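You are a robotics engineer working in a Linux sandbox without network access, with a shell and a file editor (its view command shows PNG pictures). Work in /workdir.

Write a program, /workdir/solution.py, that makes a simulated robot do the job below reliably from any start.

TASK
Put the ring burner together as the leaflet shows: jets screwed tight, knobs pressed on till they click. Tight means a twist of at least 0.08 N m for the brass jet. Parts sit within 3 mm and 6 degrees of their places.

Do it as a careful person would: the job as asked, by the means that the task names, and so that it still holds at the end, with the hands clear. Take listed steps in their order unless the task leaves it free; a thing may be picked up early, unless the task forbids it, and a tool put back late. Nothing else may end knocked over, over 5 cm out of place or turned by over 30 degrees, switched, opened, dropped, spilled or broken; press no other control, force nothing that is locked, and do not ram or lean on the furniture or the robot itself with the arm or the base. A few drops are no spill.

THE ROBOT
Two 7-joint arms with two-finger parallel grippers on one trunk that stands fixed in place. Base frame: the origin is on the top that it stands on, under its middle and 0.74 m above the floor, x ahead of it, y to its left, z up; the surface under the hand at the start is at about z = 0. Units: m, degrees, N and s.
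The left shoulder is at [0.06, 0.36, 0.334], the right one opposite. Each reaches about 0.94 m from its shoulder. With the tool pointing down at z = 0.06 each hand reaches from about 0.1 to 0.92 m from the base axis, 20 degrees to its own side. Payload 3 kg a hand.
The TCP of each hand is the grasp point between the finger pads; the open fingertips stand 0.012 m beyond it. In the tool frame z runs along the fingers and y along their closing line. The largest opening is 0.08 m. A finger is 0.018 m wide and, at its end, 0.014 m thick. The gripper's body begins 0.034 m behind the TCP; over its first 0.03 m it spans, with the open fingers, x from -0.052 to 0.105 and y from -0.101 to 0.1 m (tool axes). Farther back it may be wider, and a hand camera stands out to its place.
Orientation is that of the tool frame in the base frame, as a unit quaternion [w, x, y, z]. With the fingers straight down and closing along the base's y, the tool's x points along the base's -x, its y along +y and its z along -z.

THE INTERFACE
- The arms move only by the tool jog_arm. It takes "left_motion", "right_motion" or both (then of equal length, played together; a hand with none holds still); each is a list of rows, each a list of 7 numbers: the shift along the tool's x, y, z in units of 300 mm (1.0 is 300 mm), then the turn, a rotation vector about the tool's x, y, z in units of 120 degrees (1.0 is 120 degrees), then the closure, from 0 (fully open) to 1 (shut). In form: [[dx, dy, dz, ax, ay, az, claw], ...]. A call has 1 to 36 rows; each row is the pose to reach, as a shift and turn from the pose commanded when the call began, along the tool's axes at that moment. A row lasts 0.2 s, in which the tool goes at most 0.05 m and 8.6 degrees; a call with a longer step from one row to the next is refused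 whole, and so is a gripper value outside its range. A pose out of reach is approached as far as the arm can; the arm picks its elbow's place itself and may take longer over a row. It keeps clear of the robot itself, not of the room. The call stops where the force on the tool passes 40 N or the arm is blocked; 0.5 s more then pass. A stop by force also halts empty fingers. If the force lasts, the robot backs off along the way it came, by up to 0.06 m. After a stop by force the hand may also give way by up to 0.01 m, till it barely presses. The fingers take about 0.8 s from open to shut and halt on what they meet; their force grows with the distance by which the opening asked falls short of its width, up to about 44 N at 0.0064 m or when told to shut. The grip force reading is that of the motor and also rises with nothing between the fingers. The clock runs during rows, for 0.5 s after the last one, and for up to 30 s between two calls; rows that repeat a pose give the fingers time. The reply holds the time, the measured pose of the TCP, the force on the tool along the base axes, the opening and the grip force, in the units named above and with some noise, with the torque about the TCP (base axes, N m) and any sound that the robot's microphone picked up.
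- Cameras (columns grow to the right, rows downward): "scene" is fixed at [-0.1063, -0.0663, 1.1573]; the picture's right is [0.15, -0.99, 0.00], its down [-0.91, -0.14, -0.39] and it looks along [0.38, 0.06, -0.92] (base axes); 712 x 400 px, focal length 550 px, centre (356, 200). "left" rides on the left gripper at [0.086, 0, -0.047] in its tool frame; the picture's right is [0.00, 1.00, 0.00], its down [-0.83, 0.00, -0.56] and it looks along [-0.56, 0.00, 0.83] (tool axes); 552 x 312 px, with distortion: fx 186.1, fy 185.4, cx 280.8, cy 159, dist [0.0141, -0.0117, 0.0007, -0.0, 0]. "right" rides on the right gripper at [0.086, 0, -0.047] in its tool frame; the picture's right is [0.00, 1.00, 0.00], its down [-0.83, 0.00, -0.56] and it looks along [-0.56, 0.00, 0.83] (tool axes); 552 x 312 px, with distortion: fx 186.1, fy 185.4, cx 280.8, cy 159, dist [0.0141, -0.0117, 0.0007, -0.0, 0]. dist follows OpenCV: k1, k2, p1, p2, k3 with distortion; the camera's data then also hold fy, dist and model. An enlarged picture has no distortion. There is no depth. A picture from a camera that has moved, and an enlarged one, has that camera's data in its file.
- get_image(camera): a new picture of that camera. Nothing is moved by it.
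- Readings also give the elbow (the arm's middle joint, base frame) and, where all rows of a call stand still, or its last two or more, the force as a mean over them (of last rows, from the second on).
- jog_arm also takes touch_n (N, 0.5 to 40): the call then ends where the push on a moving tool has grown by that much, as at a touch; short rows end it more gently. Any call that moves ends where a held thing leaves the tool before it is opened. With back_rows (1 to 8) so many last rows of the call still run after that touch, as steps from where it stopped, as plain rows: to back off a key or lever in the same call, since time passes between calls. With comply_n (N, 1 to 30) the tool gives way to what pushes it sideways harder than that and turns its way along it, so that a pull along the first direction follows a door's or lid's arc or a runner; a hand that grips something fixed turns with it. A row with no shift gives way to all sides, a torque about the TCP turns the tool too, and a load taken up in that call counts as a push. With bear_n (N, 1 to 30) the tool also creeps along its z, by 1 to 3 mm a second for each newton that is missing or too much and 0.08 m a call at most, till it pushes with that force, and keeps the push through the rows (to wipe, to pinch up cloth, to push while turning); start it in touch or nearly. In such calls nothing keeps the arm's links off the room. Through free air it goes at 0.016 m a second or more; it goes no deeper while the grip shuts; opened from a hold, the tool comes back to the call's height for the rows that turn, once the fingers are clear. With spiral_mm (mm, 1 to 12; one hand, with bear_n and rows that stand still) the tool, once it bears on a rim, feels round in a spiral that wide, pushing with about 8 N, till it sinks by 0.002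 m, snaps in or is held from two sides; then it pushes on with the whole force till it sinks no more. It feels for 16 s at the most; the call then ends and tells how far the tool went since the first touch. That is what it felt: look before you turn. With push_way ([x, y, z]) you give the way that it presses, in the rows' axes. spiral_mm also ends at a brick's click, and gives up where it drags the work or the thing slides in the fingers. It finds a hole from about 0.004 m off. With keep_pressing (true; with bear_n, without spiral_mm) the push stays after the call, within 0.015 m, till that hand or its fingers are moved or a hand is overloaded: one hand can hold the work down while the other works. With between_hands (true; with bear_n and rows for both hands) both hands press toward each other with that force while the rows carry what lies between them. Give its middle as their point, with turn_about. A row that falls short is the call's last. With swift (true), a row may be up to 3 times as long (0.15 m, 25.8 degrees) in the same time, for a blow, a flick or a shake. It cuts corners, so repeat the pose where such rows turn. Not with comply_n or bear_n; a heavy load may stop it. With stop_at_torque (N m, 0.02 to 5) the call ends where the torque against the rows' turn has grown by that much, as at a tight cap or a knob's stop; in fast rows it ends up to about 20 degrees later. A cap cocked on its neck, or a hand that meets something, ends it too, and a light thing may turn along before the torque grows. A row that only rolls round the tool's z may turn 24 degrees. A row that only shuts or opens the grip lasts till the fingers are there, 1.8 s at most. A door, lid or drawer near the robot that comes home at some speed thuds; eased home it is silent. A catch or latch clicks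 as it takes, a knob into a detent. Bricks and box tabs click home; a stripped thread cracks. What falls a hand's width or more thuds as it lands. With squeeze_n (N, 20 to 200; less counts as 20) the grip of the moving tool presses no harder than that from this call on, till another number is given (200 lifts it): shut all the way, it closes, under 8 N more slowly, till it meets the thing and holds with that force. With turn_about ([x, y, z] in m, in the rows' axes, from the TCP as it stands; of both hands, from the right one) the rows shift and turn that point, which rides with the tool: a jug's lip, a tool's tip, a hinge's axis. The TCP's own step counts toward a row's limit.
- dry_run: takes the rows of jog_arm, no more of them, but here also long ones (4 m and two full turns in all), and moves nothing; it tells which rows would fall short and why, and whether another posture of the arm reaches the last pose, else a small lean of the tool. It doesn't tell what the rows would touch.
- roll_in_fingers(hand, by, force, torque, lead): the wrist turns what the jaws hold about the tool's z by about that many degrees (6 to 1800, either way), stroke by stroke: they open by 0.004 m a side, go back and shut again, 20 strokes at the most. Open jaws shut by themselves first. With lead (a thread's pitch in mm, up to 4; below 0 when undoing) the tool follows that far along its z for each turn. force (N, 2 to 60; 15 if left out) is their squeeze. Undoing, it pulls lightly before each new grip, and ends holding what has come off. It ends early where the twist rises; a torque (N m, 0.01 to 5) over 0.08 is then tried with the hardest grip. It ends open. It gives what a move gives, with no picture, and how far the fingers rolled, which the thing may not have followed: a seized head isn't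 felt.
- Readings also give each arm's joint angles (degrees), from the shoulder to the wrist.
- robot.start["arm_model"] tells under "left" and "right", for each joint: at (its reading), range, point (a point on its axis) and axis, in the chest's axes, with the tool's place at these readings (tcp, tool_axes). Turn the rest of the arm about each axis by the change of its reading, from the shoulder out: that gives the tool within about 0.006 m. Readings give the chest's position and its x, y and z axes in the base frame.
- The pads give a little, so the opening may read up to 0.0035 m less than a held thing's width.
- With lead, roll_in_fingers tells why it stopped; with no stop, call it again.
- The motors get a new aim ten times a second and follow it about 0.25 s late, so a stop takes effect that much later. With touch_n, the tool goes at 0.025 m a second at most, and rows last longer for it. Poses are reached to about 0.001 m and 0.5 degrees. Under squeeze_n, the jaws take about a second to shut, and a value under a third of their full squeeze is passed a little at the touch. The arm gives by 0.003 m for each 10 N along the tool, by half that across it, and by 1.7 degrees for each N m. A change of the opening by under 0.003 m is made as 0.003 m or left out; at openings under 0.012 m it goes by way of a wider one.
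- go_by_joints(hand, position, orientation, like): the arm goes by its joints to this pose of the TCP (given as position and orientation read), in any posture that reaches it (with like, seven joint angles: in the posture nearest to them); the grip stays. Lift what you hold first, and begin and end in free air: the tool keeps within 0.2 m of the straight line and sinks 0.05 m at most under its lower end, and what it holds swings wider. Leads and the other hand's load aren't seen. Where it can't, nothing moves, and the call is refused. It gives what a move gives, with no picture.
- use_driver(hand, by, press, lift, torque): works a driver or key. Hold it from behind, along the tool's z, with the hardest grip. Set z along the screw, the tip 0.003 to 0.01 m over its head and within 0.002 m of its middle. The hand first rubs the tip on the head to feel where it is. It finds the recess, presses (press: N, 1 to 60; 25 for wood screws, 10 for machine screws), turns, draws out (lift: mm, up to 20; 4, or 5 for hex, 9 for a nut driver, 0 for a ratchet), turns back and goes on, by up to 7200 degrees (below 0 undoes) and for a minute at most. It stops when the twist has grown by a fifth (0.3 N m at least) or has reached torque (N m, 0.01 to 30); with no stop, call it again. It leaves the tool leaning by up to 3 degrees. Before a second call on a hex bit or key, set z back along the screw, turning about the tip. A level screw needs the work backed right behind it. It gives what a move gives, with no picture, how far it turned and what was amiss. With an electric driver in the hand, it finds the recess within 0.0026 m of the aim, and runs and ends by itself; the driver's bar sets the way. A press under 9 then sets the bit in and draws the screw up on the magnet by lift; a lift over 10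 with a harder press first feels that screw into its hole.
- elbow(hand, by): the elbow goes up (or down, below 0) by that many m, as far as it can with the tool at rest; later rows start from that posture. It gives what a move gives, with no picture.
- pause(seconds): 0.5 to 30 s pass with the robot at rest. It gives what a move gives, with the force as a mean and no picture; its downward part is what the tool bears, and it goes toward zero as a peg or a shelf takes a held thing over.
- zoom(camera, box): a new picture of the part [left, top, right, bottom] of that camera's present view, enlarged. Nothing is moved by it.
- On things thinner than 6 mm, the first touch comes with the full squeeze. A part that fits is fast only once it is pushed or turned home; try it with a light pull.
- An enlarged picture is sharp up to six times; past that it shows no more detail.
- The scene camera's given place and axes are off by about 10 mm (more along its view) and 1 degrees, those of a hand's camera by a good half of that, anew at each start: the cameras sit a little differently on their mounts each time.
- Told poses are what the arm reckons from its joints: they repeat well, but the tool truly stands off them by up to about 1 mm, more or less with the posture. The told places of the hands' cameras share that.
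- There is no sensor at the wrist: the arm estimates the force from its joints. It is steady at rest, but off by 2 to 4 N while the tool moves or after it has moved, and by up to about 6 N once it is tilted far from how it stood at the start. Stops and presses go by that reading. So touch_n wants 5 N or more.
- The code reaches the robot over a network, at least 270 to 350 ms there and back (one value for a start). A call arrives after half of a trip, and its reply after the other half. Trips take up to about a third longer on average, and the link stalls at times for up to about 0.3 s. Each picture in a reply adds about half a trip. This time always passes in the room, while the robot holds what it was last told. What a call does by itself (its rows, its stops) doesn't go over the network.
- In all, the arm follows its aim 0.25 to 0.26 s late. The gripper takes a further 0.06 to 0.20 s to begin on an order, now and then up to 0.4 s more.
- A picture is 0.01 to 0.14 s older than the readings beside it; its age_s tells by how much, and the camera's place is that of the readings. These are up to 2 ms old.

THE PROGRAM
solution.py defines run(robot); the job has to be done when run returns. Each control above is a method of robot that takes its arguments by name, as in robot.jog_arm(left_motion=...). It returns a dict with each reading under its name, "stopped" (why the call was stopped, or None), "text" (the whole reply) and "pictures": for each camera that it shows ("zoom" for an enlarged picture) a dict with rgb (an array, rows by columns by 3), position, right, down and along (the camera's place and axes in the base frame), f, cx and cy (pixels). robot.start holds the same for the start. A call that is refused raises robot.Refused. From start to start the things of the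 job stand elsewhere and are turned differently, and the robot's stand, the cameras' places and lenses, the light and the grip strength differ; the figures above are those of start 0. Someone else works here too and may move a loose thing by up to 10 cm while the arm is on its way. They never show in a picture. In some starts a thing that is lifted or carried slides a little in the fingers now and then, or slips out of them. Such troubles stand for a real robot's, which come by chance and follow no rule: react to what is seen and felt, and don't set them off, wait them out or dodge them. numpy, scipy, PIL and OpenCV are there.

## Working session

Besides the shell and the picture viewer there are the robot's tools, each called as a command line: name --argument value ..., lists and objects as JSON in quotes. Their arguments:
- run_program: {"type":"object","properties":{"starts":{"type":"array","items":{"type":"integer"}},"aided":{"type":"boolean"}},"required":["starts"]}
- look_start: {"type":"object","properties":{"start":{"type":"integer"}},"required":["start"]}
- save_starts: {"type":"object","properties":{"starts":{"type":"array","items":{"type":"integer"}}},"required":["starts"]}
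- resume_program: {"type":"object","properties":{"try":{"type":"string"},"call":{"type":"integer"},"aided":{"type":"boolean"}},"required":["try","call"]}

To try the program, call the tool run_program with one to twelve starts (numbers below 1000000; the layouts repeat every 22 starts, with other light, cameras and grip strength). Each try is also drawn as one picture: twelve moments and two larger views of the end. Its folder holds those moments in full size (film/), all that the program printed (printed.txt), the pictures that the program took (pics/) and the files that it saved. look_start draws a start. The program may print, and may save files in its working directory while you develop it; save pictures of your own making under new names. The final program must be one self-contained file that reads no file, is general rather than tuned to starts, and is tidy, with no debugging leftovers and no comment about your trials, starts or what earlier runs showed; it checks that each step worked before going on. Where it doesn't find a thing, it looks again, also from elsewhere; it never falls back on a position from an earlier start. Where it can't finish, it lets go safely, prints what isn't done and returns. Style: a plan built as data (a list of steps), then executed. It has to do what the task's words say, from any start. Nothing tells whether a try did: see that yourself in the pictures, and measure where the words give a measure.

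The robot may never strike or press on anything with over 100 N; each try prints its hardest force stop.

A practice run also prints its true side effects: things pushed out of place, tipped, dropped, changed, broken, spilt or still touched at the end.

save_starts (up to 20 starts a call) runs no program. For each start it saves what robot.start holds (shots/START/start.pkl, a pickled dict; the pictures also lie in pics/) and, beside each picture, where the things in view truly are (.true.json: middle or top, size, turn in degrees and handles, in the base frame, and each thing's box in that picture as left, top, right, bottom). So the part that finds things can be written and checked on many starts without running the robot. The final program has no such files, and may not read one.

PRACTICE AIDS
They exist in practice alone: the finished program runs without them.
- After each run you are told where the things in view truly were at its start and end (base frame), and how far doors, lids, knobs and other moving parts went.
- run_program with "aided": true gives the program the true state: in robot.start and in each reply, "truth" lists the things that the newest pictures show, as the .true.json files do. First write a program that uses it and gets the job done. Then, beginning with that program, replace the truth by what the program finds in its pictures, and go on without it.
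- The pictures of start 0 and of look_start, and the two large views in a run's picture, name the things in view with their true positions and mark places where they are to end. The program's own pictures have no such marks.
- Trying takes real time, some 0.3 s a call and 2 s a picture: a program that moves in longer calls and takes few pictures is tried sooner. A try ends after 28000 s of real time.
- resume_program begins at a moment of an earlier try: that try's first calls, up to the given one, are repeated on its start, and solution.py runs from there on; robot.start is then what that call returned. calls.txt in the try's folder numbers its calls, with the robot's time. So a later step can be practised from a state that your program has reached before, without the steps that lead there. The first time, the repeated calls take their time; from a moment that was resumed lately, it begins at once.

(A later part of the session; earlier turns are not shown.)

run_program --starts '[0,1,2,3,4,5,7,8,10,11,12,13]' --aided true

```text
start 0: the program ran to its end; ended at 114 s after 47 calls; force stops 5, the hardest at 93 N; side effects: none; picture: runs/014_start0/film.png
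truly, at the start (base frame, m): burner frame middle [0.362, -0.035, 0.041], turned -90.0 degrees; mixing tube middle [0.205, 0.257, 0.027], turned -107.0 degrees; copper air collar middle [0.201, 0.4, 0.016], turned 0.0 degrees; mixing tube middle [0.143, 0.118, 0.032], turned 144.0 degrees; copper air collar middle [0.266, 0.278, 0.019], turned -71.0 degrees; mixing tube middle [0.142, -0.047, 0.032], turned -132.0 degrees; copper air collar middle [0.293, 0.411, 0.017], turned 157.0 degrees; burner ring middle [0.504, 0.364, 0.019], turned -53.0 degrees; centre burner cup middle [0.205, 0.2, 0.019], turned 161.0 degrees; brass flame ring middle [0.521, -0.396, 0.018], turned -88.0 degrees; brass flame cap middle [0.396, 0.175, 0.019], turned 54.0 degrees; pan support middle [0.27, -0.3, 0.056], turned 0.0 degrees; pan support middle [0.27, -0.348, 0.056], turned 0.0 degrees; pan support middle [0.27, -0.396, 0.056], turned 0.0 degrees; pan support middle [0.27, -0.444, 0.056], turned 0.0 degrees; brass jet middle [0.39, -0.22, 0.022], turned -90.0 degrees
truly, at the end (base frame, m): burner frame middle [0.362, -0.035, 0.041], turned -90.0 degrees; mixing tube middle [0.205, 0.257, 0.027], turned -107.0 degrees; copper air collar middle [0.201, 0.4, 0.016], turned 0.0 degrees; mixing tube middle [0.143, 0.118, 0.032], turned 144.0 degrees; copper air collar middle [0.266, 0.278, 0.019], turned -71.0 degrees; mixing tube middle [0.142, -0.047, 0.032], turned -132.0 degrees; copper air collar middle [0.293, 0.411, 0.017], turned 157.0 degrees; burner ring middle [0.504, 0.364, 0.019], turned -53.0 degrees; centre burner cup middle [0.205, 0.2, 0.019], turned 161.0 degrees; brass flame ring middle [0.521, -0.396, 0.018], turned -88.0 degrees; brass flame cap middle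 [0.396, 0.175, 0.019], turned 54.0 degrees; pan support middle [0.27, -0.3, 0.056], turned 0.0 degrees; pan support middle [0.27, -0.348, 0.056], turned 0.0 degrees; pan support middle [0.27, -0.396, 0.056], turned 0.0 degrees; pan support middle [0.27, -0.444, 0.056], turned 0.0 degrees; brass jet middle [0.44, -0.297, 0.022], turned -95.0 degrees
The middle jet needs another go: the jet is not where it was.
The middle jet needs another go: the left arm did not arrive: stopped (left hand): the force on the tool passed its limit at 93 N (the readings are from after the stop); the commanded pose is now the measured one.
GIVEN UP middle jet the middle jet could not be fitted
The right jet needs another go: the left arm did not arrive: stopped (left hand): the force on the tool passed its limit at 56 N (the readings are from after the stop); the commanded pose is now the measured one.
The right jet needs another go: the left arm did not arrive: stopped (left hand): the force on the tool passed its limit at 40 N (the readings are from after the stop); the commanded pose is now the measured one.
GIVEN UP right jet the right jet could not be fitted
The left jet needs another go: the left arm did not arrive: stopped (left hand): the force on the tool passed its limit at 47 N (the readings are from after the stop); the commanded pose is now the measured one.
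The left jet needs another go: the left arm did not arrive: stopped (left hand): the force on the tool passed its limit at 59 N (the readings are from after the stop); the commanded pose is now the measured one.
GIVEN UP left jet the left jet could not be fitted
Not done: middle jet, right jet, left jet, middle tube, right tube, left tube, middle collar, right collar, left collar, cup, burner ring, flame ring, flame cap, pan support 1, pan support 2, pan support 3, pan support 4, right knob, left knob.
real 239 cpu 81 sim 114 calls 47

start 1: the program ran to its end; ended at 218 s after 124 calls; force stops 3, the hardest at 120 N; side effects: none; picture: runs/014_start1/film.png
truly, at the start (base frame, m): burner frame middle [0.362, -0.135, 0.041], turned -90.0 degrees; mixing tube middle [0.154, 0.209, 0.032], turned 74.0 degrees; copper air collar middle [0.259, 0.25, 0.019], turned 86.0 degrees; mixing tube middle [0.22, 0.04, 0.042], turned -83.0 degrees; copper air collar middle [0.126, 0.026, 0.009], turned -132.0 degrees; mixing tube middle [0.235, 0.167, 0.042], turned 172.0 degrees; copper air collar middle [0.148, 0.124, 0.009], turned -68.0 degrees; burner ring middle [0.452, 0.304, 0.019], turned -89.0 degrees; centre burner cup middle [0.305, 0.093, 0.019], turned -94.0 degrees; brass flame ring middle [0.503, -0.501, 0.018], turned -64.0 degrees; brass flame cap middle [0.49, 0.055, 0.019], turned -90.0 degrees; pan support middle [0.27, -0.4, 0.056], turned 0.0 degrees; pan support middle [0.27, -0.448, 0.056], turned 0.0 degrees; pan support middle [0.27, -0.496, 0.056], turned 0.0 degrees; pan support middle [0.27, -0.544, 0.056], turned 0.0 degrees; brass jet middle [0.371, -0.297, 0.019], turned -124.0 degrees
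truly, at the end (base frame, m): burner frame middle [0.361, -0.134, 0.041], turned -90.0 degrees; mixing tube middle [0.154, 0.209, 0.032], turned 74.0 degrees; copper air collar middle [0.259, 0.25, 0.019], turned 86.0 degrees; mixing tube middle [0.22, 0.04, 0.042], turned -83.0 degrees; copper air collar middle [0.126, 0.026, 0.009], turned -132.0 degrees; mixing tube middle [0.235, 0.167, 0.042], turned 172.0 degrees; copper air collar middle [0.148, 0.124, 0.009], turned -68.0 degrees; burner ring middle [0.452, 0.304, 0.019], turned -89.0 degrees; centre burner cup middle [0.305, 0.093, 0.019], turned -94.0 degrees; brass flame ring middle [0.503, -0.501, 0.018], turned -64.0 degrees; brass flame cap middle [0.49, 0.055, 0.019], turned -90.0 degrees; pan support middle [0.27, -0.4, 0.056], turned 0.0 degrees; brass jet middle [0.464, -0.344, 0.022], turned -71.0 degrees; brass jet middle [0.489, -0.292, 0.019], turned -175.0 degrees; red valve knob middle [0.178, -0.32, 0.017], turned 110.0 degrees; red valve knob middle [0.153, -0.123, 0.011], turned 118.0 degrees
The middle jet needs another go: the middle jet stays 8 mm over its seat.
The middle jet needs another go: the middle jet stays 9 mm over its seat.
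GIVEN UP middle jet the middle jet could not be fitted
The right jet needs another go: the right jet stays 8 mm over its seat.
The right jet needs another go: the left arm did not arrive: stopped (left hand): the force on the tool passed its limit at 120 N (the readings are from after the stop); the commanded pose is now the measured one.
GIVEN UP right jet the right jet could not be fitted
The left jet needs another go: the left arm did not arrive: stopped (left hand): the force on the tool passed its limit at 56 N (the readings are from after the stop); the commanded pose is now the measured one.
The left jet needs another go: the left arm did not arrive: stopped (left hand): the force on the tool passed its limit at 40 N (the readings are from after the stop); the commanded pose is now the measured one.
GIVEN UP left jet the left jet could not be fitted
Not done: middle jet, right jet, left jet, middle tube, right tube, left tube, middle collar, right collar, left collar, cup, burner ring, flame ring, flame cap, pan support 1, pan support 2, pan support 3, pan support 4, right knob, left knob.
real 329 cpu 29 sim 218 calls 124

start 2: the program ran to its end; ended at 512 s after 245 calls; force stops 0; side effects: none; picture: runs/014_start2/film.png
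truly, at the start (base frame, m): burner frame middle [0.362, -0.235, 0.041], turned -90.0 degrees; mixing tube middle [0.153, 0.111, 0.032], turned -179.0 degrees; copper air collar middle [0.237, 0.219, 0.015], turned 3.0 degrees; mixing tube middle [0.213, 0.0, 0.042], turned -69.0 degrees; copper air collar middle [0.142, 0.005, 0.009], turned -133.0 degrees; mixing tube middle [0.166, -0.077, 0.032], turned 35.0 degrees; copper air collar middle [0.177, -0.247, 0.015], turned -6.0 degrees; burner ring middle [0.495, 0.115, 0.019], turned -2.0 degrees; centre burner cup middle [0.311, -0.049, 0.019], turned -86.0 degrees; brass flame ring middle [0.44, -0.61, 0.018], turned -105.0 degrees; brass flame cap middle [0.49, -0.045, 0.019], turned -90.0 degrees; pan support middle [0.27, -0.5, 0.056], turned 0.0 degrees; pan support middle [0.27, -0.548, 0.056], turned 0.0 degrees; pan support middle [0.27, -0.596, 0.056], turned 0.0 degrees; pan support middle [0.27, -0.644, 0.056], turned 0.0 degrees; brass jet middle [0.39, -0.42, 0.022], turned -90.0 degrees
truly, at the end (base frame, m): burner frame middle [0.362, -0.235, 0.041], turned -90.0 degrees; mixing tube middle [0.153, 0.111, 0.032], turned -179.0 degrees; copper air collar middle [0.237, 0.219, 0.015], turned 3.0 degrees; mixing tube middle [0.213, 0.0, 0.042], turned -69.0 degrees; copper air collar middle [0.142, 0.005, 0.009], turned -133.0 degrees; mixing tube middle [0.166, -0.077, 0.032], turned 35.0 degrees; copper air collar middle [0.177, -0.247, 0.015], turned -6.0 degrees; burner ring middle [0.495, 0.115, 0.019], turned -2.0 degrees; centre burner cup middle [0.311, -0.049, 0.019], turned -86.0 degrees; brass flame ring middle [0.44, -0.61, 0.018], turned -105.0 degrees; brass flame cap middle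 [0.44, -0.072, 0.019], turned -86.0 degrees; pan support middle [0.27, -0.5, 0.056], turned 0.0 degrees; pan support middle [0.27, -0.548, 0.056], turned 0.0 degrees; pan support middle [0.27, -0.596, 0.056], turned 0.0 degrees; pan support middle [0.27, -0.644, 0.056], turned 0.0 degrees; brass jet middle [0.38, -0.303, 0.05], turned -29.0 degrees
The middle jet needs another go: the middle jet stays 9 mm over its seat.
The middle jet needs another go: the middle jet stays 9 mm over its seat.
GIVEN UP middle jet the middle jet could not be fitted
The right jet needs another go: the right jet does not sit right.
The right jet needs another go: the jet is not where it was.
GIVEN UP right jet the right jet could not be fitted
The left jet needs another go: the left arm did not arrive: out of reach.
The left jet needs another go: the left arm finds no clear way.
GIVEN UP left jet the left jet could not be fitted
Not done: middle jet, right jet, left jet, middle tube, right tube, left tube, middle collar, right collar, left collar, cup, burner ring, flame ring, flame cap, pan support 1, pan support 2, pan support 3, pan support 4, right knob, left knob.
real 726 cpu 116 sim 512 calls 245

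start 3: the program ran to its end; ended at 199 s after 120 calls; force stops 0; side effects: none; picture: runs/014_start3/film.png
truly, at the start (base frame, m): burner frame middle [0.362, -0.135, 0.041], turned -90.0 degrees; mixing tube middle [0.301, 0.154, 0.042], turned 97.0 degrees; copper air collar middle [0.134, 0.154, 0.009], turned -112.0 degrees; mixing tube middle [0.129, 0.009, 0.032], turned 120.0 degrees; copper air collar middle [0.32, 0.271, 0.019], turned 98.0 degrees; mixing tube middle [0.142, 0.235, 0.032], turned 33.0 degrees; copper air collar middle [0.218, 0.297, 0.019], turned 81.0 degrees; burner ring middle [0.456, 0.247, 0.019], turned 4.0 degrees; centre burner cup middle [0.295, 0.055, 0.019], turned -90.0 degrees; brass flame ring middle [0.495, -0.545, 0.017], turned 18.0 degrees; brass flame cap middle [0.392, 0.053, 0.019], turned -180.0 degrees; pan support middle [0.27, -0.4, 0.056], turned 0.0 degrees; pan support middle [0.27, -0.448, 0.056], turned 0.0 degrees; pan support middle [0.27, -0.496, 0.056], turned 0.0 degrees; pan support middle [0.27, -0.544, 0.056], turned 0.0 degrees; brass jet middle [0.327, -0.349, 0.018], turned 68.0 degrees
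truly, at the end (base frame, m): burner frame middle [0.362, -0.135, 0.041], turned -90.0 degrees; mixing tube middle [0.38, -0.135, 0.062], turned 65.0 degrees; copper air collar middle [0.134, 0.154, 0.009], turned -112.0 degrees; mixing tube middle [0.129, 0.009, 0.032], turned 120.0 degrees; copper air collar middle [0.379, -0.135, 0.043], turned 83.0 degrees; mixing tube middle [0.142, 0.235, 0.032], turned 33.0 degrees; copper air collar middle [0.218, 0.297, 0.019], turned 81.0 degrees; burner ring middle [0.456, 0.247, 0.019], turned 4.0 degrees; centre burner cup middle [0.38, -0.135, 0.094], turned -118.0 degrees; brass flame ring middle [0.495, -0.545, 0.017], turned 18.0 degrees; brass flame cap middle [0.381, -0.136, 0.106], turned 151.0 degrees; brass jet middle [0.327, -0.349, 0.018], turned 68.0 degrees; brass jet middle [0.378, -0.358, 0.018], turned -86.0 degrees; brass jet middle [0.481, -0.287, 0.018], turned 162.0 degrees; red valve knob middle [0.208, -0.419, 0.021], turned 0.0 degrees; red valve knob middle [0.157, -0.088, 0.011], turned 143.0 degrees
The middle tube is in place.
The middle collar is in place.
The cup is in place.
The flame cap is in place.
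Not done: middle jet, right jet, left jet, right tube, left tube, right collar, left collar, burner ring, flame ring, pan support 1, pan support 2, pan support 3, pan support 4, right knob, left knob.
real 254 cpu 19 sim 197 calls 120

start 4: the program ran to its end; ended at 0 s after 0 calls; force stops 0; side effects: none; picture: runs/014_start4/film.png
truly, at the start (base frame, m): burner frame middle [0.361, -0.235, 0.041], turned -90.0 degrees; mixing tube middle [0.15, 0.169, 0.032], turned -83.0 degrees; copper air collar middle [0.287, 0.069, 0.019], turned 9.0 degrees; mixing tube middle [0.228, -0.021, 0.042], turned 178.0 degrees; copper air collar middle [0.237, 0.19, 0.019], turned 93.0 degrees; mixing tube middle [0.147, -0.23, 0.032], turned 23.0 degrees; copper air collar middle [0.143, -0.037, 0.009], turned -176.0 degrees; burner ring middle [0.483, 0.132, 0.019], turned 10.0 degrees; centre burner cup middle [0.195, 0.089, 0.019], turned -146.0 degrees; brass flame ring middle [0.488, -0.592, 0.018], turned -156.0 degrees; brass flame cap middle [0.48, -0.039, 0.019], turned 20.0 degrees; pan support middle [0.269, -0.5, 0.056], turned 0.0 degrees; pan support middle [0.269, -0.548, 0.056], turned 0.0 degrees; pan support middle [0.269, -0.596, 0.056], turned 0.0 degrees; pan support middle [0.269, -0.644, 0.056], turned 0.0 degrees; brass jet middle [0.363, -0.385, 0.019], turned -23.0 degrees
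truly, at the end (base frame, m): burner frame middle [0.361, -0.235, 0.041], turned -90.0 degrees; mixing tube middle [0.15, 0.169, 0.032], turned -83.0 degrees; copper air collar middle [0.287, 0.069, 0.019], turned 9.0 degrees; mixing tube middle [0.228, -0.021, 0.042], turned 178.0 degrees; copper air collar middle [0.237, 0.19, 0.019], turned 93.0 degrees; mixing tube middle [0.147, -0.23, 0.032], turned 23.0 degrees; copper air collar middle [0.143, -0.037, 0.009], turned -176.0 degrees; burner ring middle [0.483, 0.132, 0.019], turned 10.0 degrees; centre burner cup middle [0.195, 0.089, 0.019], turned -146.0 degrees; brass flame ring middle [0.488, -0.592, 0.018], turned -156.0 degrees; brass flame cap middle [0.48, -0.039, 0.019], turned 20.0 degrees; pan support middle [0.269, -0.5, 0.056], turned 0.0 degrees; pan support middle [0.269, -0.548, 0.056], turned 0.0 degrees; pan support middle [0.269, -0.596, 0.056], turned 0.0 degrees; pan support middle [0.269, -0.644, 0.056], turned 0.0 degrees; brass jet middle [0.363, -0.385, 0.019], turned -23.0 degrees
Traceback (most recent call last):
  File "solution.py", line 1799, in run
    try: real_run(spy)
         ~~~~~~~~^^^^^
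  File "solution.py", line 1712, in run
    job = Job(robot, plan)
  File "solution.py", line 1789, in new_init
    s.room.things.append(Thing(KINDS[name],T))
                               ~~~~~^^^^^^
KeyError: 'cap'

real 0 cpu 0 sim 0 calls 0

start 5: the program ran to its end; ended at 0 s after 0 calls; force stops 0; side effects: none; picture: runs/014_start5/film.png
truly, at the start (base frame, m): burner frame middle [0.362, -0.135, 0.041], turned -90.0 degrees; mixing tube middle [0.21, 0.246, 0.042], turned -176.0 degrees; copper air collar middle [0.142, 0.091, 0.009], turned 41.0 degrees; mixing tube middle [0.298, 0.182, 0.042], turned -90.0 degrees; copper air collar middle [0.282, 0.111, 0.019], turned 82.0 degrees; mixing tube middle [0.138, -0.07, 0.019], turned -88.0 degrees; copper air collar middle [0.139, 0.229, 0.009], turned -85.0 degrees; burner ring middle [0.435, 0.262, 0.019], turned -95.0 degrees; centre burner cup middle [0.168, -0.003, 0.015], turned 173.0 degrees; brass flame ring middle [0.489, -0.53, 0.018], turned -133.0 degrees; brass flame cap middle [0.361, 0.077, 0.019], turned 11.0 degrees; pan support middle [0.27, -0.4, 0.056], turned 0.0 degrees; pan support middle [0.27, -0.448, 0.056], turned 0.0 degrees; pan support middle [0.27, -0.496, 0.056], turned 0.0 degrees; pan support middle [0.27, -0.544, 0.056], turned 0.0 degrees; brass jet middle [0.504, -0.356, 0.018], turned 165.0 degrees
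truly, at the end (base frame, m): burner frame middle [0.362, -0.135, 0.041], turned -90.0 degrees; mixing tube middle [0.21, 0.246, 0.042], turned -176.0 degrees; copper air collar middle [0.142, 0.091, 0.009], turned 41.0 degrees; mixing tube middle [0.298, 0.182, 0.042], turned -90.0 degrees; copper air collar middle [0.282, 0.111, 0.019], turned 82.0 degrees; mixing tube middle [0.138, -0.07, 0.019], turned -88.0 degrees; copper air collar middle [0.139, 0.229, 0.009], turned -85.0 degrees; burner ring middle [0.435, 0.262, 0.019], turned -95.0 degrees; centre burner cup middle [0.168, -0.003, 0.015], turned 173.0 degrees; brass flame ring middle [0.489, -0.53, 0.018], turned -133.0 degrees; brass flame cap middle [0.361, 0.077, 0.019], turned 11.0 degrees; pan support middle [0.27, -0.4, 0.056], turned 0.0 degrees; pan support middle [0.27, -0.448, 0.056], turned 0.0 degrees; pan support middle [0.27, -0.496, 0.056], turned 0.0 degrees; pan support middle [0.27, -0.544, 0.056], turned 0.0 degrees; brass jet middle [0.504, -0.356, 0.018], turned 165.0 degrees
Traceback (most recent call last):
  File "solution.py", line 1799, in run
    try: real_run(spy)
         ~~~~~~~~^^^^^
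  File "solution.py", line 1712, in run
    job = Job(robot, plan)
  File "solution.py", line 1789, in new_init
    s.room.things.append(Thing(KINDS[name],T))
                               ~~~~~^^^^^^
KeyError: 'cap'

real 0 cpu 0 sim 0 calls 0

start 7: the program ran to its end; ended at 0 s after 0 calls; force stops 0; side effects: none; picture: runs/014_start7/film.png
truly, at the start (base frame, m): burner frame middle [0.362, -0.135, 0.041], turned -90.0 degrees; mixing tube middle [0.298, 0.26, 0.042], turned -90.0 degrees; copper air collar middle [0.202, 0.298, 0.017], turned 131.0 degrees; mixing tube middle [0.297, 0.033, 0.042], turned 8.0 degrees; copper air collar middle [0.261, 0.154, 0.019], turned 42.0 degrees; mixing tube middle [0.134, 0.166, 0.032], turned -117.0 degrees; copper air collar middle [0.129, -0.071, 0.009], turned -111.0 degrees; burner ring middle [0.48, 0.202, 0.019], turned 93.0 degrees; centre burner cup middle [0.142, 0.077, 0.009], turned 106.0 degrees; brass flame ring middle [0.417, -0.573, 0.018], turned -172.0 degrees; brass flame cap middle [0.429, 0.056, 0.019], turned 159.0 degrees; pan support middle [0.27, -0.4, 0.056], turned 0.0 degrees; pan support middle [0.27, -0.448, 0.056], turned 0.0 degrees; pan support middle [0.27, -0.496, 0.056], turned 0.0 degrees; pan support middle [0.27, -0.544, 0.056], turned 0.0 degrees; brass jet middle [0.489, -0.36, 0.018], turned -154.0 degrees
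truly, at the end (base frame, m): burner frame middle [0.362, -0.135, 0.041], turned -90.0 degrees; mixing tube middle [0.298, 0.26, 0.042], turned -90.0 degrees; copper air collar middle [0.202, 0.298, 0.017], turned 131.0 degrees; mixing tube middle [0.297, 0.033, 0.042], turned 8.0 degrees; copper air collar middle [0.261, 0.154, 0.019], turned 42.0 degrees; mixing tube middle [0.134, 0.166, 0.032], turned -117.0 degrees; copper air collar middle [0.129, -0.071, 0.009], turned -111.0 degrees; burner ring middle [0.48, 0.202, 0.019], turned 93.0 degrees; centre burner cup middle [0.142, 0.077, 0.009], turned 106.0 degrees; brass flame ring middle [0.417, -0.573, 0.018], turned -172.0 degrees; brass flame cap middle [0.429, 0.056, 0.019], turned 159.0 degrees; pan support middle [0.27, -0.4, 0.056], turned 0.0 degrees; pan support middle [0.27, -0.448, 0.056], turned 0.0 degrees; pan support middle [0.27, -0.496, 0.056], turned 0.0 degrees; pan support middle [0.27, -0.544, 0.056], turned 0.0 degrees; brass jet middle [0.489, -0.36, 0.018], turned -154.0 degrees
Traceback (most recent call last):
  File "solution.py", line 1799, in run
    try: real_run(spy)
         ~~~~~~~~^^^^^
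  File "solution.py", line 1712, in run
    job = Job(robot, plan)
  File "solution.py", line 1789, in new_init
    s.room.things.append(Thing(KINDS[name],T))
                               ~~~~~^^^^^^
KeyError: 'cap'

real 0 cpu 0 sim 0 calls 0

start 8: the program ran to its end; ended at 0 s after 0 calls; force stops 0; side effects: none; picture: runs/014_start8/film.png
truly, at the start (base frame, m): burner frame middle [0.362, -0.135, 0.041], turned -90.0 degrees; mixing tube middle [0.325, 0.25, 0.042], turned -123.0 degrees; copper air collar middle [0.316, 0.176, 0.019], turned -55.0 degrees; mixing tube middle [0.243, 0.195, 0.042], turned -131.0 degrees; copper air collar middle [0.171, -0.067, 0.014], turned -7.0 degrees; mixing tube middle [0.16, 0.135, 0.032], turned 106.0 degrees; copper air collar middle [0.152, 0.047, 0.009], turned 23.0 degrees; burner ring middle [0.523, 0.213, 0.019], turned -3.0 degrees; centre burner cup middle [0.25, 0.086, 0.019], turned -39.0 degrees; brass flame ring middle [0.429, -0.587, 0.017], turned -8.0 degrees; brass flame cap middle [0.49, 0.055, 0.019], turned -90.0 degrees; pan support middle [0.27, -0.4, 0.056], turned 0.0 degrees; pan support middle [0.27, -0.448, 0.056], turned 0.0 degrees; pan support middle [0.27, -0.496, 0.056], turned 0.0 degrees; pan support middle [0.27, -0.544, 0.056], turned 0.0 degrees; brass jet middle [0.442, -0.298, 0.018], turned 138.0 degrees
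truly, at the end (base frame, m): burner frame middle [0.362, -0.135, 0.041], turned -90.0 degrees; mixing tube middle [0.325, 0.25, 0.042], turned -123.0 degrees; copper air collar middle [0.316, 0.176, 0.019], turned -55.0 degrees; mixing tube middle [0.243, 0.195, 0.042], turned -131.0 degrees; copper air collar middle [0.171, -0.067, 0.014], turned -7.0 degrees; mixing tube middle [0.16, 0.135, 0.032], turned 106.0 degrees; copper air collar middle [0.152, 0.047, 0.009], turned 23.0 degrees; burner ring middle [0.523, 0.213, 0.019], turned -3.0 degrees; centre burner cup middle [0.25, 0.086, 0.019], turned -39.0 degrees; brass flame ring middle [0.429, -0.587, 0.017], turned -8.0 degrees; brass flame cap middle [0.49, 0.055, 0.019], turned -90.0 degrees; pan support middle [0.27, -0.4, 0.056], turned 0.0 degrees; pan support middle [0.27, -0.448, 0.056], turned 0.0 degrees; pan support middle [0.27, -0.496, 0.056], turned 0.0 degrees; pan support middle [0.27, -0.544, 0.056], turned 0.0 degrees; brass jet middle [0.442, -0.298, 0.018], turned 138.0 degrees
Traceback (most recent call last):
  File "solution.py", line 1799, in run
    try: real_run(spy)
         ~~~~~~~~^^^^^
  File "solution.py", line 1712, in run
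    job = Job(robot, plan)
  File "solution.py", line 1789, in new_init
    s.room.things.append(Thing(KINDS[name],T))
                               ~~~~~^^^^^^
KeyError: 'cap'

real 0 cpu 0 sim 0 calls 0

start 10: the program ran to its end; ended at 0 s after 0 calls; force stops 0; side effects: none; picture: runs/014_start10/film.png
truly, at the start (base frame, m): burner frame middle [0.362, -0.235, 0.041], turned -90.0 degrees; mixing tube middle [0.198, 0.027, 0.042], turned -171.0 degrees; copper air collar middle [0.3, 0.184, 0.019], turned 157.0 degrees; mixing tube middle [0.255, 0.098, 0.042], turned 81.0 degrees; copper air collar middle [0.2, -0.065, 0.019], turned -110.0 degrees; mixing tube middle [0.134, -0.074, 0.032], turned 78.0 degrees; copper air collar middle [0.145, 0.098, 0.009], turned 16.0 degrees; burner ring middle [0.496, 0.135, 0.019], turned 113.0 degrees; centre burner cup middle [0.295, -0.045, 0.019], turned -90.0 degrees; brass flame ring middle [0.504, -0.61, 0.018], turned 35.0 degrees; brass flame cap middle [0.433, -0.058, 0.019], turned -170.0 degrees; pan support middle [0.27, -0.5, 0.056], turned 0.0 degrees; pan support middle [0.27, -0.548, 0.056], turned 0.0 degrees; pan support middle [0.27, -0.596, 0.056], turned 0.0 degrees; pan support middle [0.27, -0.644, 0.056], turned 0.0 degrees; brass jet middle [0.478, -0.459, 0.019], turned -63.0 degrees
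truly, at the end (base frame, m): burner frame middle [0.362, -0.235, 0.041], turned -90.0 degrees; mixing tube middle [0.198, 0.027, 0.042], turned -171.0 degrees; copper air collar middle [0.3, 0.184, 0.019], turned 157.0 degrees; mixing tube middle [0.255, 0.098, 0.042], turned 81.0 degrees; copper air collar middle [0.2, -0.065, 0.019], turned -110.0 degrees; mixing tube middle [0.134, -0.074, 0.032], turned 78.0 degrees; copper air collar middle [0.145, 0.098, 0.009], turned 16.0 degrees; burner ring middle [0.496, 0.135, 0.019], turned 113.0 degrees; centre burner cup middle [0.295, -0.045, 0.019], turned -90.0 degrees; brass flame ring middle [0.504, -0.61, 0.018], turned 35.0 degrees; brass flame cap middle [0.433, -0.058, 0.019], turned -170.0 degrees; pan support middle [0.27, -0.5, 0.056], turned 0.0 degrees; pan support middle [0.27, -0.548, 0.056], turned 0.0 degrees; pan support middle [0.27, -0.596, 0.056], turned 0.0 degrees; pan support middle [0.27, -0.644, 0.056], turned 0.0 degrees; brass jet middle [0.478, -0.459, 0.019], turned -63.0 degrees
Traceback (most recent call last):
  File "solution.py", line 1799, in run
    try: real_run(spy)
         ~~~~~~~~^^^^^
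  File "solution.py", line 1712, in run
    job = Job(robot, plan)
  File "solution.py", line 1789, in new_init
    s.room.things.append(Thing(KINDS[name],T))
                               ~~~~~^^^^^^
KeyError: 'cap'

real 0 cpu 0 sim 0 calls 0

start 11: the program ran to its end; ended at 320 s after 159 calls; force stops 0; side effects: none; picture: runs/014_start11/film.png
truly, at the start (base frame, m): burner frame middle [0.362, -0.235, 0.041], turned -90.0 degrees; mixing tube middle [0.296, 0.108, 0.042], turned -174.0 degrees; copper air collar middle [0.144, 0.144, 0.009], turned -165.0 degrees; mixing tube middle [0.213, 0.149, 0.042], turned -140.0 degrees; copper air collar middle [0.161, -0.092, 0.009], turned -16.0 degrees; mixing tube middle [0.229, 0.044, 0.042], turned -138.0 degrees; copper air collar middle [0.13, 0.056, 0.009], turned 90.0 degrees; burner ring middle [0.481, 0.181, 0.019], turned 73.0 degrees; centre burner cup middle [0.236, -0.062, 0.019], turned 6.0 degrees; brass flame ring middle [0.47, -0.616, 0.018], turned -40.0 degrees; brass flame cap middle [0.49, -0.045, 0.019], turned -90.0 degrees; pan support middle [0.27, -0.5, 0.056], turned 0.0 degrees; pan support middle [0.27, -0.548, 0.056], turned 0.0 degrees; pan support middle [0.27, -0.596, 0.056], turned 0.0 degrees; pan support middle [0.27, -0.644, 0.056], turned 0.0 degrees; brass jet middle [0.39, -0.42, 0.022], turned -90.0 degrees
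truly, at the end (base frame, m): burner frame middle [0.362, -0.235, 0.041], turned -90.0 degrees; mixing tube middle [0.296, 0.108, 0.042], turned -174.0 degrees; copper air collar middle [0.144, 0.144, 0.009], turned -165.0 degrees; mixing tube middle [0.213, 0.149, 0.042], turned -140.0 degrees; copper air collar middle [0.161, -0.092, 0.009], turned -16.0 degrees; mixing tube middle [0.229, 0.044, 0.042], turned -138.0 degrees; copper air collar middle [0.13, 0.056, 0.009], turned 90.0 degrees; burner ring middle [0.481, 0.181, 0.019], turned 73.0 degrees; centre burner cup middle [0.236, -0.062, 0.019], turned 6.0 degrees; brass flame ring middle [0.47, -0.616, 0.018], turned -40.0 degrees; brass flame cap middle [0.49, -0.045, 0.019], turned -90.0 degrees; pan support middle [0.27, -0.5, 0.056], turned 0.0 degrees; pan support middle [0.27, -0.548, 0.056], turned 0.0 degrees; pan support middle [0.323, -0.05, 0.021], turned 60.0 degrees; pan support middle [0.445, -0.17, 0.091], turned 45.0 degrees; brass jet middle [0.39, -0.42, 0.022], turned -90.0 degrees
The pan support 1 is in place.
The pan support 3 needs another go: the right arm finds no clear way.
The pan support 3 needs another go: the pan support is not where it was.
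GIVEN UP pan support 3 the pan support 3 could not be fitted
The right knob needs another go: go_by_joints was refused: it found no way there; nothing moved.
The right knob needs another go: go_by_joints was refused: it found no way there; nothing moved.
GIVEN UP right knob the right knob could not be fitted
Stopped: dev time limit.
Not done: middle jet, right jet, left jet, middle tube, right tube, left tube, middle collar, right collar, left collar, cup, burner ring, flame ring, flame cap, pan support 2, pan support 3, pan support 4, right knob, left knob.
real 524 cpu 151 sim 315 calls 159

start 12: the program ran to its end; ended at 169 s after 87 calls; force stops 3, the hardest at 142 N; side effects: bn knob0 is still touched; picture: runs/014_start12/film.png
truly, at the start (base frame, m): burner frame middle [0.362, -0.135, 0.041], turned -90.0 degrees; copper air collar middle [0.125, 0.217, 0.009], turned -87.0 degrees; copper air collar middle [0.291, 0.183, 0.019], turned 2.0 degrees; mixing tube middle [0.32, 0.054, 0.042], turned -72.0 degrees; copper air collar middle [0.135, -0.137, 0.009], turned 173.0 degrees; burner ring middle [0.502, 0.263, 0.019], turned 35.0 degrees; centre burner cup middle [0.227, 0.085, 0.019], turned 111.0 degrees; brass flame ring middle [0.498, -0.52, 0.018], turned 113.0 degrees; brass flame cap middle [0.47, 0.085, 0.019], turned -123.0 degrees; pan support middle [0.27, -0.4, 0.056], turned 0.0 degrees; pan support middle [0.27, -0.448, 0.056], turned 0.0 degrees; pan support middle [0.27, -0.496, 0.056], turned 0.0 degrees; pan support middle [0.27, -0.544, 0.056], turned 0.0 degrees; brass jet middle [0.467, -0.353, 0.019], turned 4.0 degrees; brass jet middle [0.43, -0.292, 0.019], turned 132.0 degrees; brass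 jet middle [0.476, -0.293, 0.019], turned 67.0 degrees
truly, at the end (base frame, m): burner frame middle [0.362, -0.135, 0.041], turned -90.0 degrees; copper air collar middle [0.125, 0.217, 0.009], turned -87.0 degrees; copper air collar middle [0.291, 0.183, 0.019], turned 2.0 degrees; mixing tube middle [0.32, 0.054, 0.042], turned -72.0 degrees; copper air collar middle [0.135, -0.137, 0.009], turned 173.0 degrees; burner ring middle [0.502, 0.263, 0.019], turned 35.0 degrees; centre burner cup middle [0.227, 0.085, 0.019], turned 111.0 degrees; brass flame ring middle [0.498, -0.52, 0.018], turned 113.0 degrees; brass flame cap middle [0.47, 0.085, 0.019], turned -123.0 degrees; pan support middle [0.27, -0.4, 0.056], turned 0.0 degrees; pan support middle [0.27, -0.448, 0.056], turned 0.0 degrees; pan support middle [0.315, -0.07, 0.091], turned 135.0 degrees; pan support middle [0.445, -0.07, 0.091], turned 45.0 degrees; brass jet middle [0.467, -0.353, 0.019], turned 4.0 degrees; brass jet middle [0.476, -0.293, 0.019], turned 67.0 degrees; red valve knob middle [0.27, -0.326, 0.179], turned -2.0 degrees
The pan support 1 is in place.
The pan support 3 is in place.
The right knob needs another go: the left arm did not arrive: stopped (left hand): the force on the tool passed its limit at 142 N (the readings are from after the stop); the commanded pose is now the measured one.
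The right knob needs another go: the left arm did not arrive: stopped (left hand): the force on the tool passed its limit at 40 N (the readings are from after the stop); the commanded pose is now the measured one.
GIVEN UP right knob the right knob could not be fitted
The left knob needs another go: the left arm did not arrive: stopped (left hand): the force on the tool passed its limit at 40 N (the readings are from after the stop); the commanded pose is now the measured one.
The left knob needs another go: go_by_joints was refused: it found no way there; nothing moved.
GIVEN UP left knob the left knob could not be fitted
The hands could not withdraw: go_by_joints was refused: it found no way there; nothing moved.
Not done: middle jet, right jet, left jet, middle tube, right tube, left tube, middle collar, right collar, left collar, cup, burner ring, flame ring, flame cap, pan support 2, pan support 4, right knob, left knob.
real 217 cpu 15 sim 166 calls 87

start 13: the program ran to its end; ended at 361 s after 165 calls; force stops 0; side effects: none; picture: runs/014_start13/film.png
truly, at the start (base frame, m): burner frame middle [0.362, -0.135, 0.041], turned -90.0 degrees; mixing tube middle [0.146, 0.258, 0.032], turned -110.0 degrees; copper air collar middle [0.22, 0.302, 0.019], turned 166.0 degrees; mixing tube middle [0.299, 0.259, 0.042], turned 69.0 degrees; copper air collar middle [0.224, 0.182, 0.019], turned -90.0 degrees; mixing tube middle [0.318, 0.157, 0.042], turned -14.0 degrees; copper air collar middle [0.154, -0.017, 0.009], turned -95.0 degrees; burner ring middle [0.529, 0.225, 0.019], turned -156.0 degrees; centre burner cup middle [0.149, 0.15, 0.009], turned -24.0 degrees; brass flame ring middle [0.516, -0.489, 0.018],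 turned -135.0 degrees; brass flame cap middle [0.428, 0.051, 0.019], turned 105.0 degrees; pan support middle [0.27, -0.4, 0.056], turned 0.0 degrees; pan support middle [0.27, -0.448, 0.056], turned 0.0 degrees; pan support middle [0.27, -0.496, 0.056], turned 0.0 degrees; pan support middle [0.27, -0.544, 0.056], turned 0.0 degrees; brass jet middle [0.415, -0.303, 0.018], turned -92.0 degrees
truly, at the end (base frame, m): burner frame middle [0.362, -0.135, 0.041], turned -90.0 degrees; mixing tube middle [0.146, 0.258, 0.032], turned -110.0 degrees; copper air collar middle [0.22, 0.302, 0.019], turned 166.0 degrees; mixing tube middle [0.299, 0.259, 0.042], turned 69.0 degrees; copper air collar middle [0.224, 0.182, 0.019], turned -90.0 degrees; mixing tube middle [0.318, 0.157, 0.042], turned -14.0 degrees; copper air collar middle [0.154, -0.017, 0.009], turned -95.0 degrees; burner ring middle [0.529, 0.225, 0.019], turned -156.0 degrees; centre burner cup middle [0.149, 0.15, 0.009], turned -24.0 degrees; brass flame ring middle [0.516, -0.489, 0.018], turned -135.0 degrees; brass flame cap middle [0.428, 0.051, 0.019], turned 105.0 degrees; pan support middle [0.445, -0.07, 0.091], turned 45.0 degrees; pan support middle [0.27, -0.448, 0.056], turned 0.0 degrees; pan support middle [0.27, -0.496, 0.056], turned 0.0 degrees; pan support middle [0.315, -0.07, 0.091], turned 135.0 degrees; brass jet middle [0.415, -0.303, 0.018], turned -92.0 degrees
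The pan support 1 needs another go: the right arm finds no clear way.
The pan support 1 needs another go: the pan support 1 does not sit right.
GIVEN UP pan support 1 the pan support 1 could not be fitted
The pan support 3 needs another go: the pan support is not where it was.
The pan support 3 is in place.
Stopped: dev time limit.
Not done: middle jet, right jet, left jet, middle tube, right tube, left tube, middle collar, right collar, left collar, cup, burner ring, flame ring, flame cap, pan support 1, pan support 2, pan support 4, right knob, left knob.
real 602 cpu 141 sim 359 calls 165
```

```bash
cd /workdir; cut -c1-230 runs/014_start0/log.txt | head -70
```

```text
   0    0.0 > fit_part middle jet
   0    0.0  > pick
   0    0.0  = plan left cost 3.3 aim None final (390.0 -220.0 22.8) tilt 0 gap 27
   0    0.0  > pick
   0    0.0  = plan left cost 108.7 aim 90 final (365.2 -255.1 23.8) tilt 7 gap 27
   0    0.0  > pick
   0    0.0  = plan left cost 114.6 aim 90 final (505.2 -203.6 26.2) tilt 33 gap 27
   1    6.2  . go_b r   (181.4 -813.1 366.4) t0 F [-1, 0, 1] g80.0  
   2    7.8  . jog_ l 1  (543.7 195.1 334.0) t0 F [0, 0, 0] g27.3  left joints allow a turn about the tool's z of: [230.0, -100.0]
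   3   10.3  . go_b l   (389.7 -220.5 182.1) t0 F [-1, 1, -1] g27.3  
   4   12.7  . jog_ l 8  (390.3 -219.6 77.3) t0 F [3, 1, 1] g27.3  left joints allow a turn about the tool's z of: [210.0, -170.0]
   4   12.7  > spot
   6   12.7   ! the jet is not where it was
   6   12.7  = spot None None 
   6   12.7  ! the jet is not where it was
   6   12.7 > fit_part middle jet
   6   12.7  > take_stock
   7   16.2   . jog_ l 6  (390.4 -218.9 183.0) t0 F [0, -1, 0] g27.3  left joints allow a turn about the tool's z of: [210.0, -170.0]
   8   18.0   . jog_ l 1  (390.3 -219.0 182.8) t0 F [0, 0, 0] g79.6  left joints allow a turn about the tool's z of: [210.0, -170.0]
   9   22.0   . go_b l   (309.8 530.8 296.5) t30 F [2, -2, 1] g79.6  
  14   27.7   . go_b l   (309.8 188.8 296.7) t30 F [3, 1, 0] g79.6  
  19   32.0   . go_b l   (309.8 -51.4 296.4) t30 F [0, 1, -2] g79.6  
  24   39.0   . go_b l   (181.6 813.3 366.3) t0 F [1, 1, -1] g79.6  
  25   40.7   . go_b r   (310.4 -690.4 296.7) t30 F [-3, 1, 2] g80.0  
  30   44.7   . go_b r   (309.6 -469.8 296.2) t30 F [0, 1, 2] g80.0  
  35   50.4   . go_b r   (309.8 -148.4 296.0) t30 F [1, -2, 1] g80.0  
  39   50.4  < cpu take_stock 58
  39   50.4  > pick
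  39   50.4  = plan left cost 110.0 aim 90 final (365.2 -255.0 24.9) tilt 8 gap 27
  39   50.4  > pick
  39   50.4  = plan left cost 3.6 aim None final (440.4 -298.3 23.4) tilt -0 gap 27
  39   50.4  > pick
  39   50.4  = plan left cost 115.0 aim 90 final (505.3 -203.5 26.2) tilt 32 gap 27
  40   86.8  . go_b r   (181.3 -812.8 366.3) t0 F [-1, 0, 1] g80.0  
  41   88.5  . jog_ l 1  (181.5 813.4 366.3) t0 F [0, 0, 0] g26.9  left joints allow a turn about the tool's z of: [250.0, -120.0]
  42   92.2  . go_b l   (677.5 442.3 481.5) t15 F [2, 2, 0] g26.9  
  43   93.8  . go_b l   (709.0 348.1 453.2) t13 F [1, 1, 1] g26.9 stopped (left hand): the force on the tool passed its limit at 93 N (the readings are from after the stop); the commanded pose is now the measured one stops so far:
  43   93.8  ! the left arm did not arrive: stopped (left hand): the force on the tool passed its limit at 93 N (the readings are from after the stop); the commanded pose is now the measured one
  43   93.8 < cpu fit_part 62
  43   93.8 > fit_part right jet
  43   93.8  > pick
  43   93.8  = plan left cost 109.9 aim 90 final (365.2 -255.0 24.9) tilt 8 gap 27
  43   93.8  > pick
  43   93.8  = plan left cost 3.3 aim None final (440.4 -298.3 23.4) tilt -0 gap 27
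  43   93.8  > pick
  43   93.8  = plan left cost 114.9 aim 90 final (505.3 -203.5 26.2) tilt 32 gap 27
  44   99.0  . go_b l   (710.2 337.0 452.3) t15 F [1, 6, -1] g26.9 stopped (left hand): the force on the tool passed its limit at 56 N (the readings are from after the stop); the commanded pose is now the measured one stops so far
  44   99.0  ! the left arm did not arrive: stopped (left hand): the force on the tool passed its limit at 56 N (the readings are from after the stop); the commanded pose is now the measured one
  44   99.0 > fit_part right jet
  44   99.0  > pick
  44   99.0  = plan left cost 109.9 aim 90 final (365.2 -255.0 24.9) tilt 8 gap 27
  44   99.0  > pick
  44   99.0  = plan left cost 3.3 aim None final (440.4 -298.3 23.4) tilt -0 gap 27
  44   99.0  > pick
  44   99.0  = plan left cost 114.9 aim 90 final (505.3 -203.5 26.2) tilt 32 gap 27
  45  104.0  . go_b l   (710.8 331.2 450.6) t15 F [-2, 1, 0] g26.9 stopped (left hand): the force on the tool passed its limit at 40 N (the readings are from after the stop); the commanded pose is now the measured one stops so far
  45  104.0  ! the left arm did not arrive: stopped (left hand): the force on the tool passed its limit at 40 N (the readings are from after the stop); the commanded pose is now the measured one
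  45  104.0 > fit_part left jet
  45  104.0  > pick
  45  104.0  = plan left cost 109.9 aim 90 final (365.2 -255.0 24.9) tilt 8 gap 27
  45  104.0  > pick
  45  104.0  = plan left cost 3.3 aim None final (440.4 -298.3 23.4) tilt -0 gap 27
  45  104.0  > pick
  45  104.0  = plan left cost 114.9 aim 90 final (505.3 -203.5 26.2) tilt 32 gap 27
  46  108.8  . go_b l   (712.0 320.6 450.3) t17 F [-3, 2, 1] g26.9 stopped (left hand): the force on the tool passed its limit at 47 N (the readings are from after the stop); the commanded pose is now the measured one stops so far
  46  108.8  ! the left arm did not arrive: stopped (left hand): the force on the tool passed its limit at 47 N (the readings are from after the stop); the commanded pose is now the measured one
  46  108.8 > fit_part left jet
  46  108.8  > pick
  46  108.8  = plan left cost 109.9 aim 90 final (365.2 -255.0 24.9) tilt 8 gap 27
  46  108.8  > pick
```

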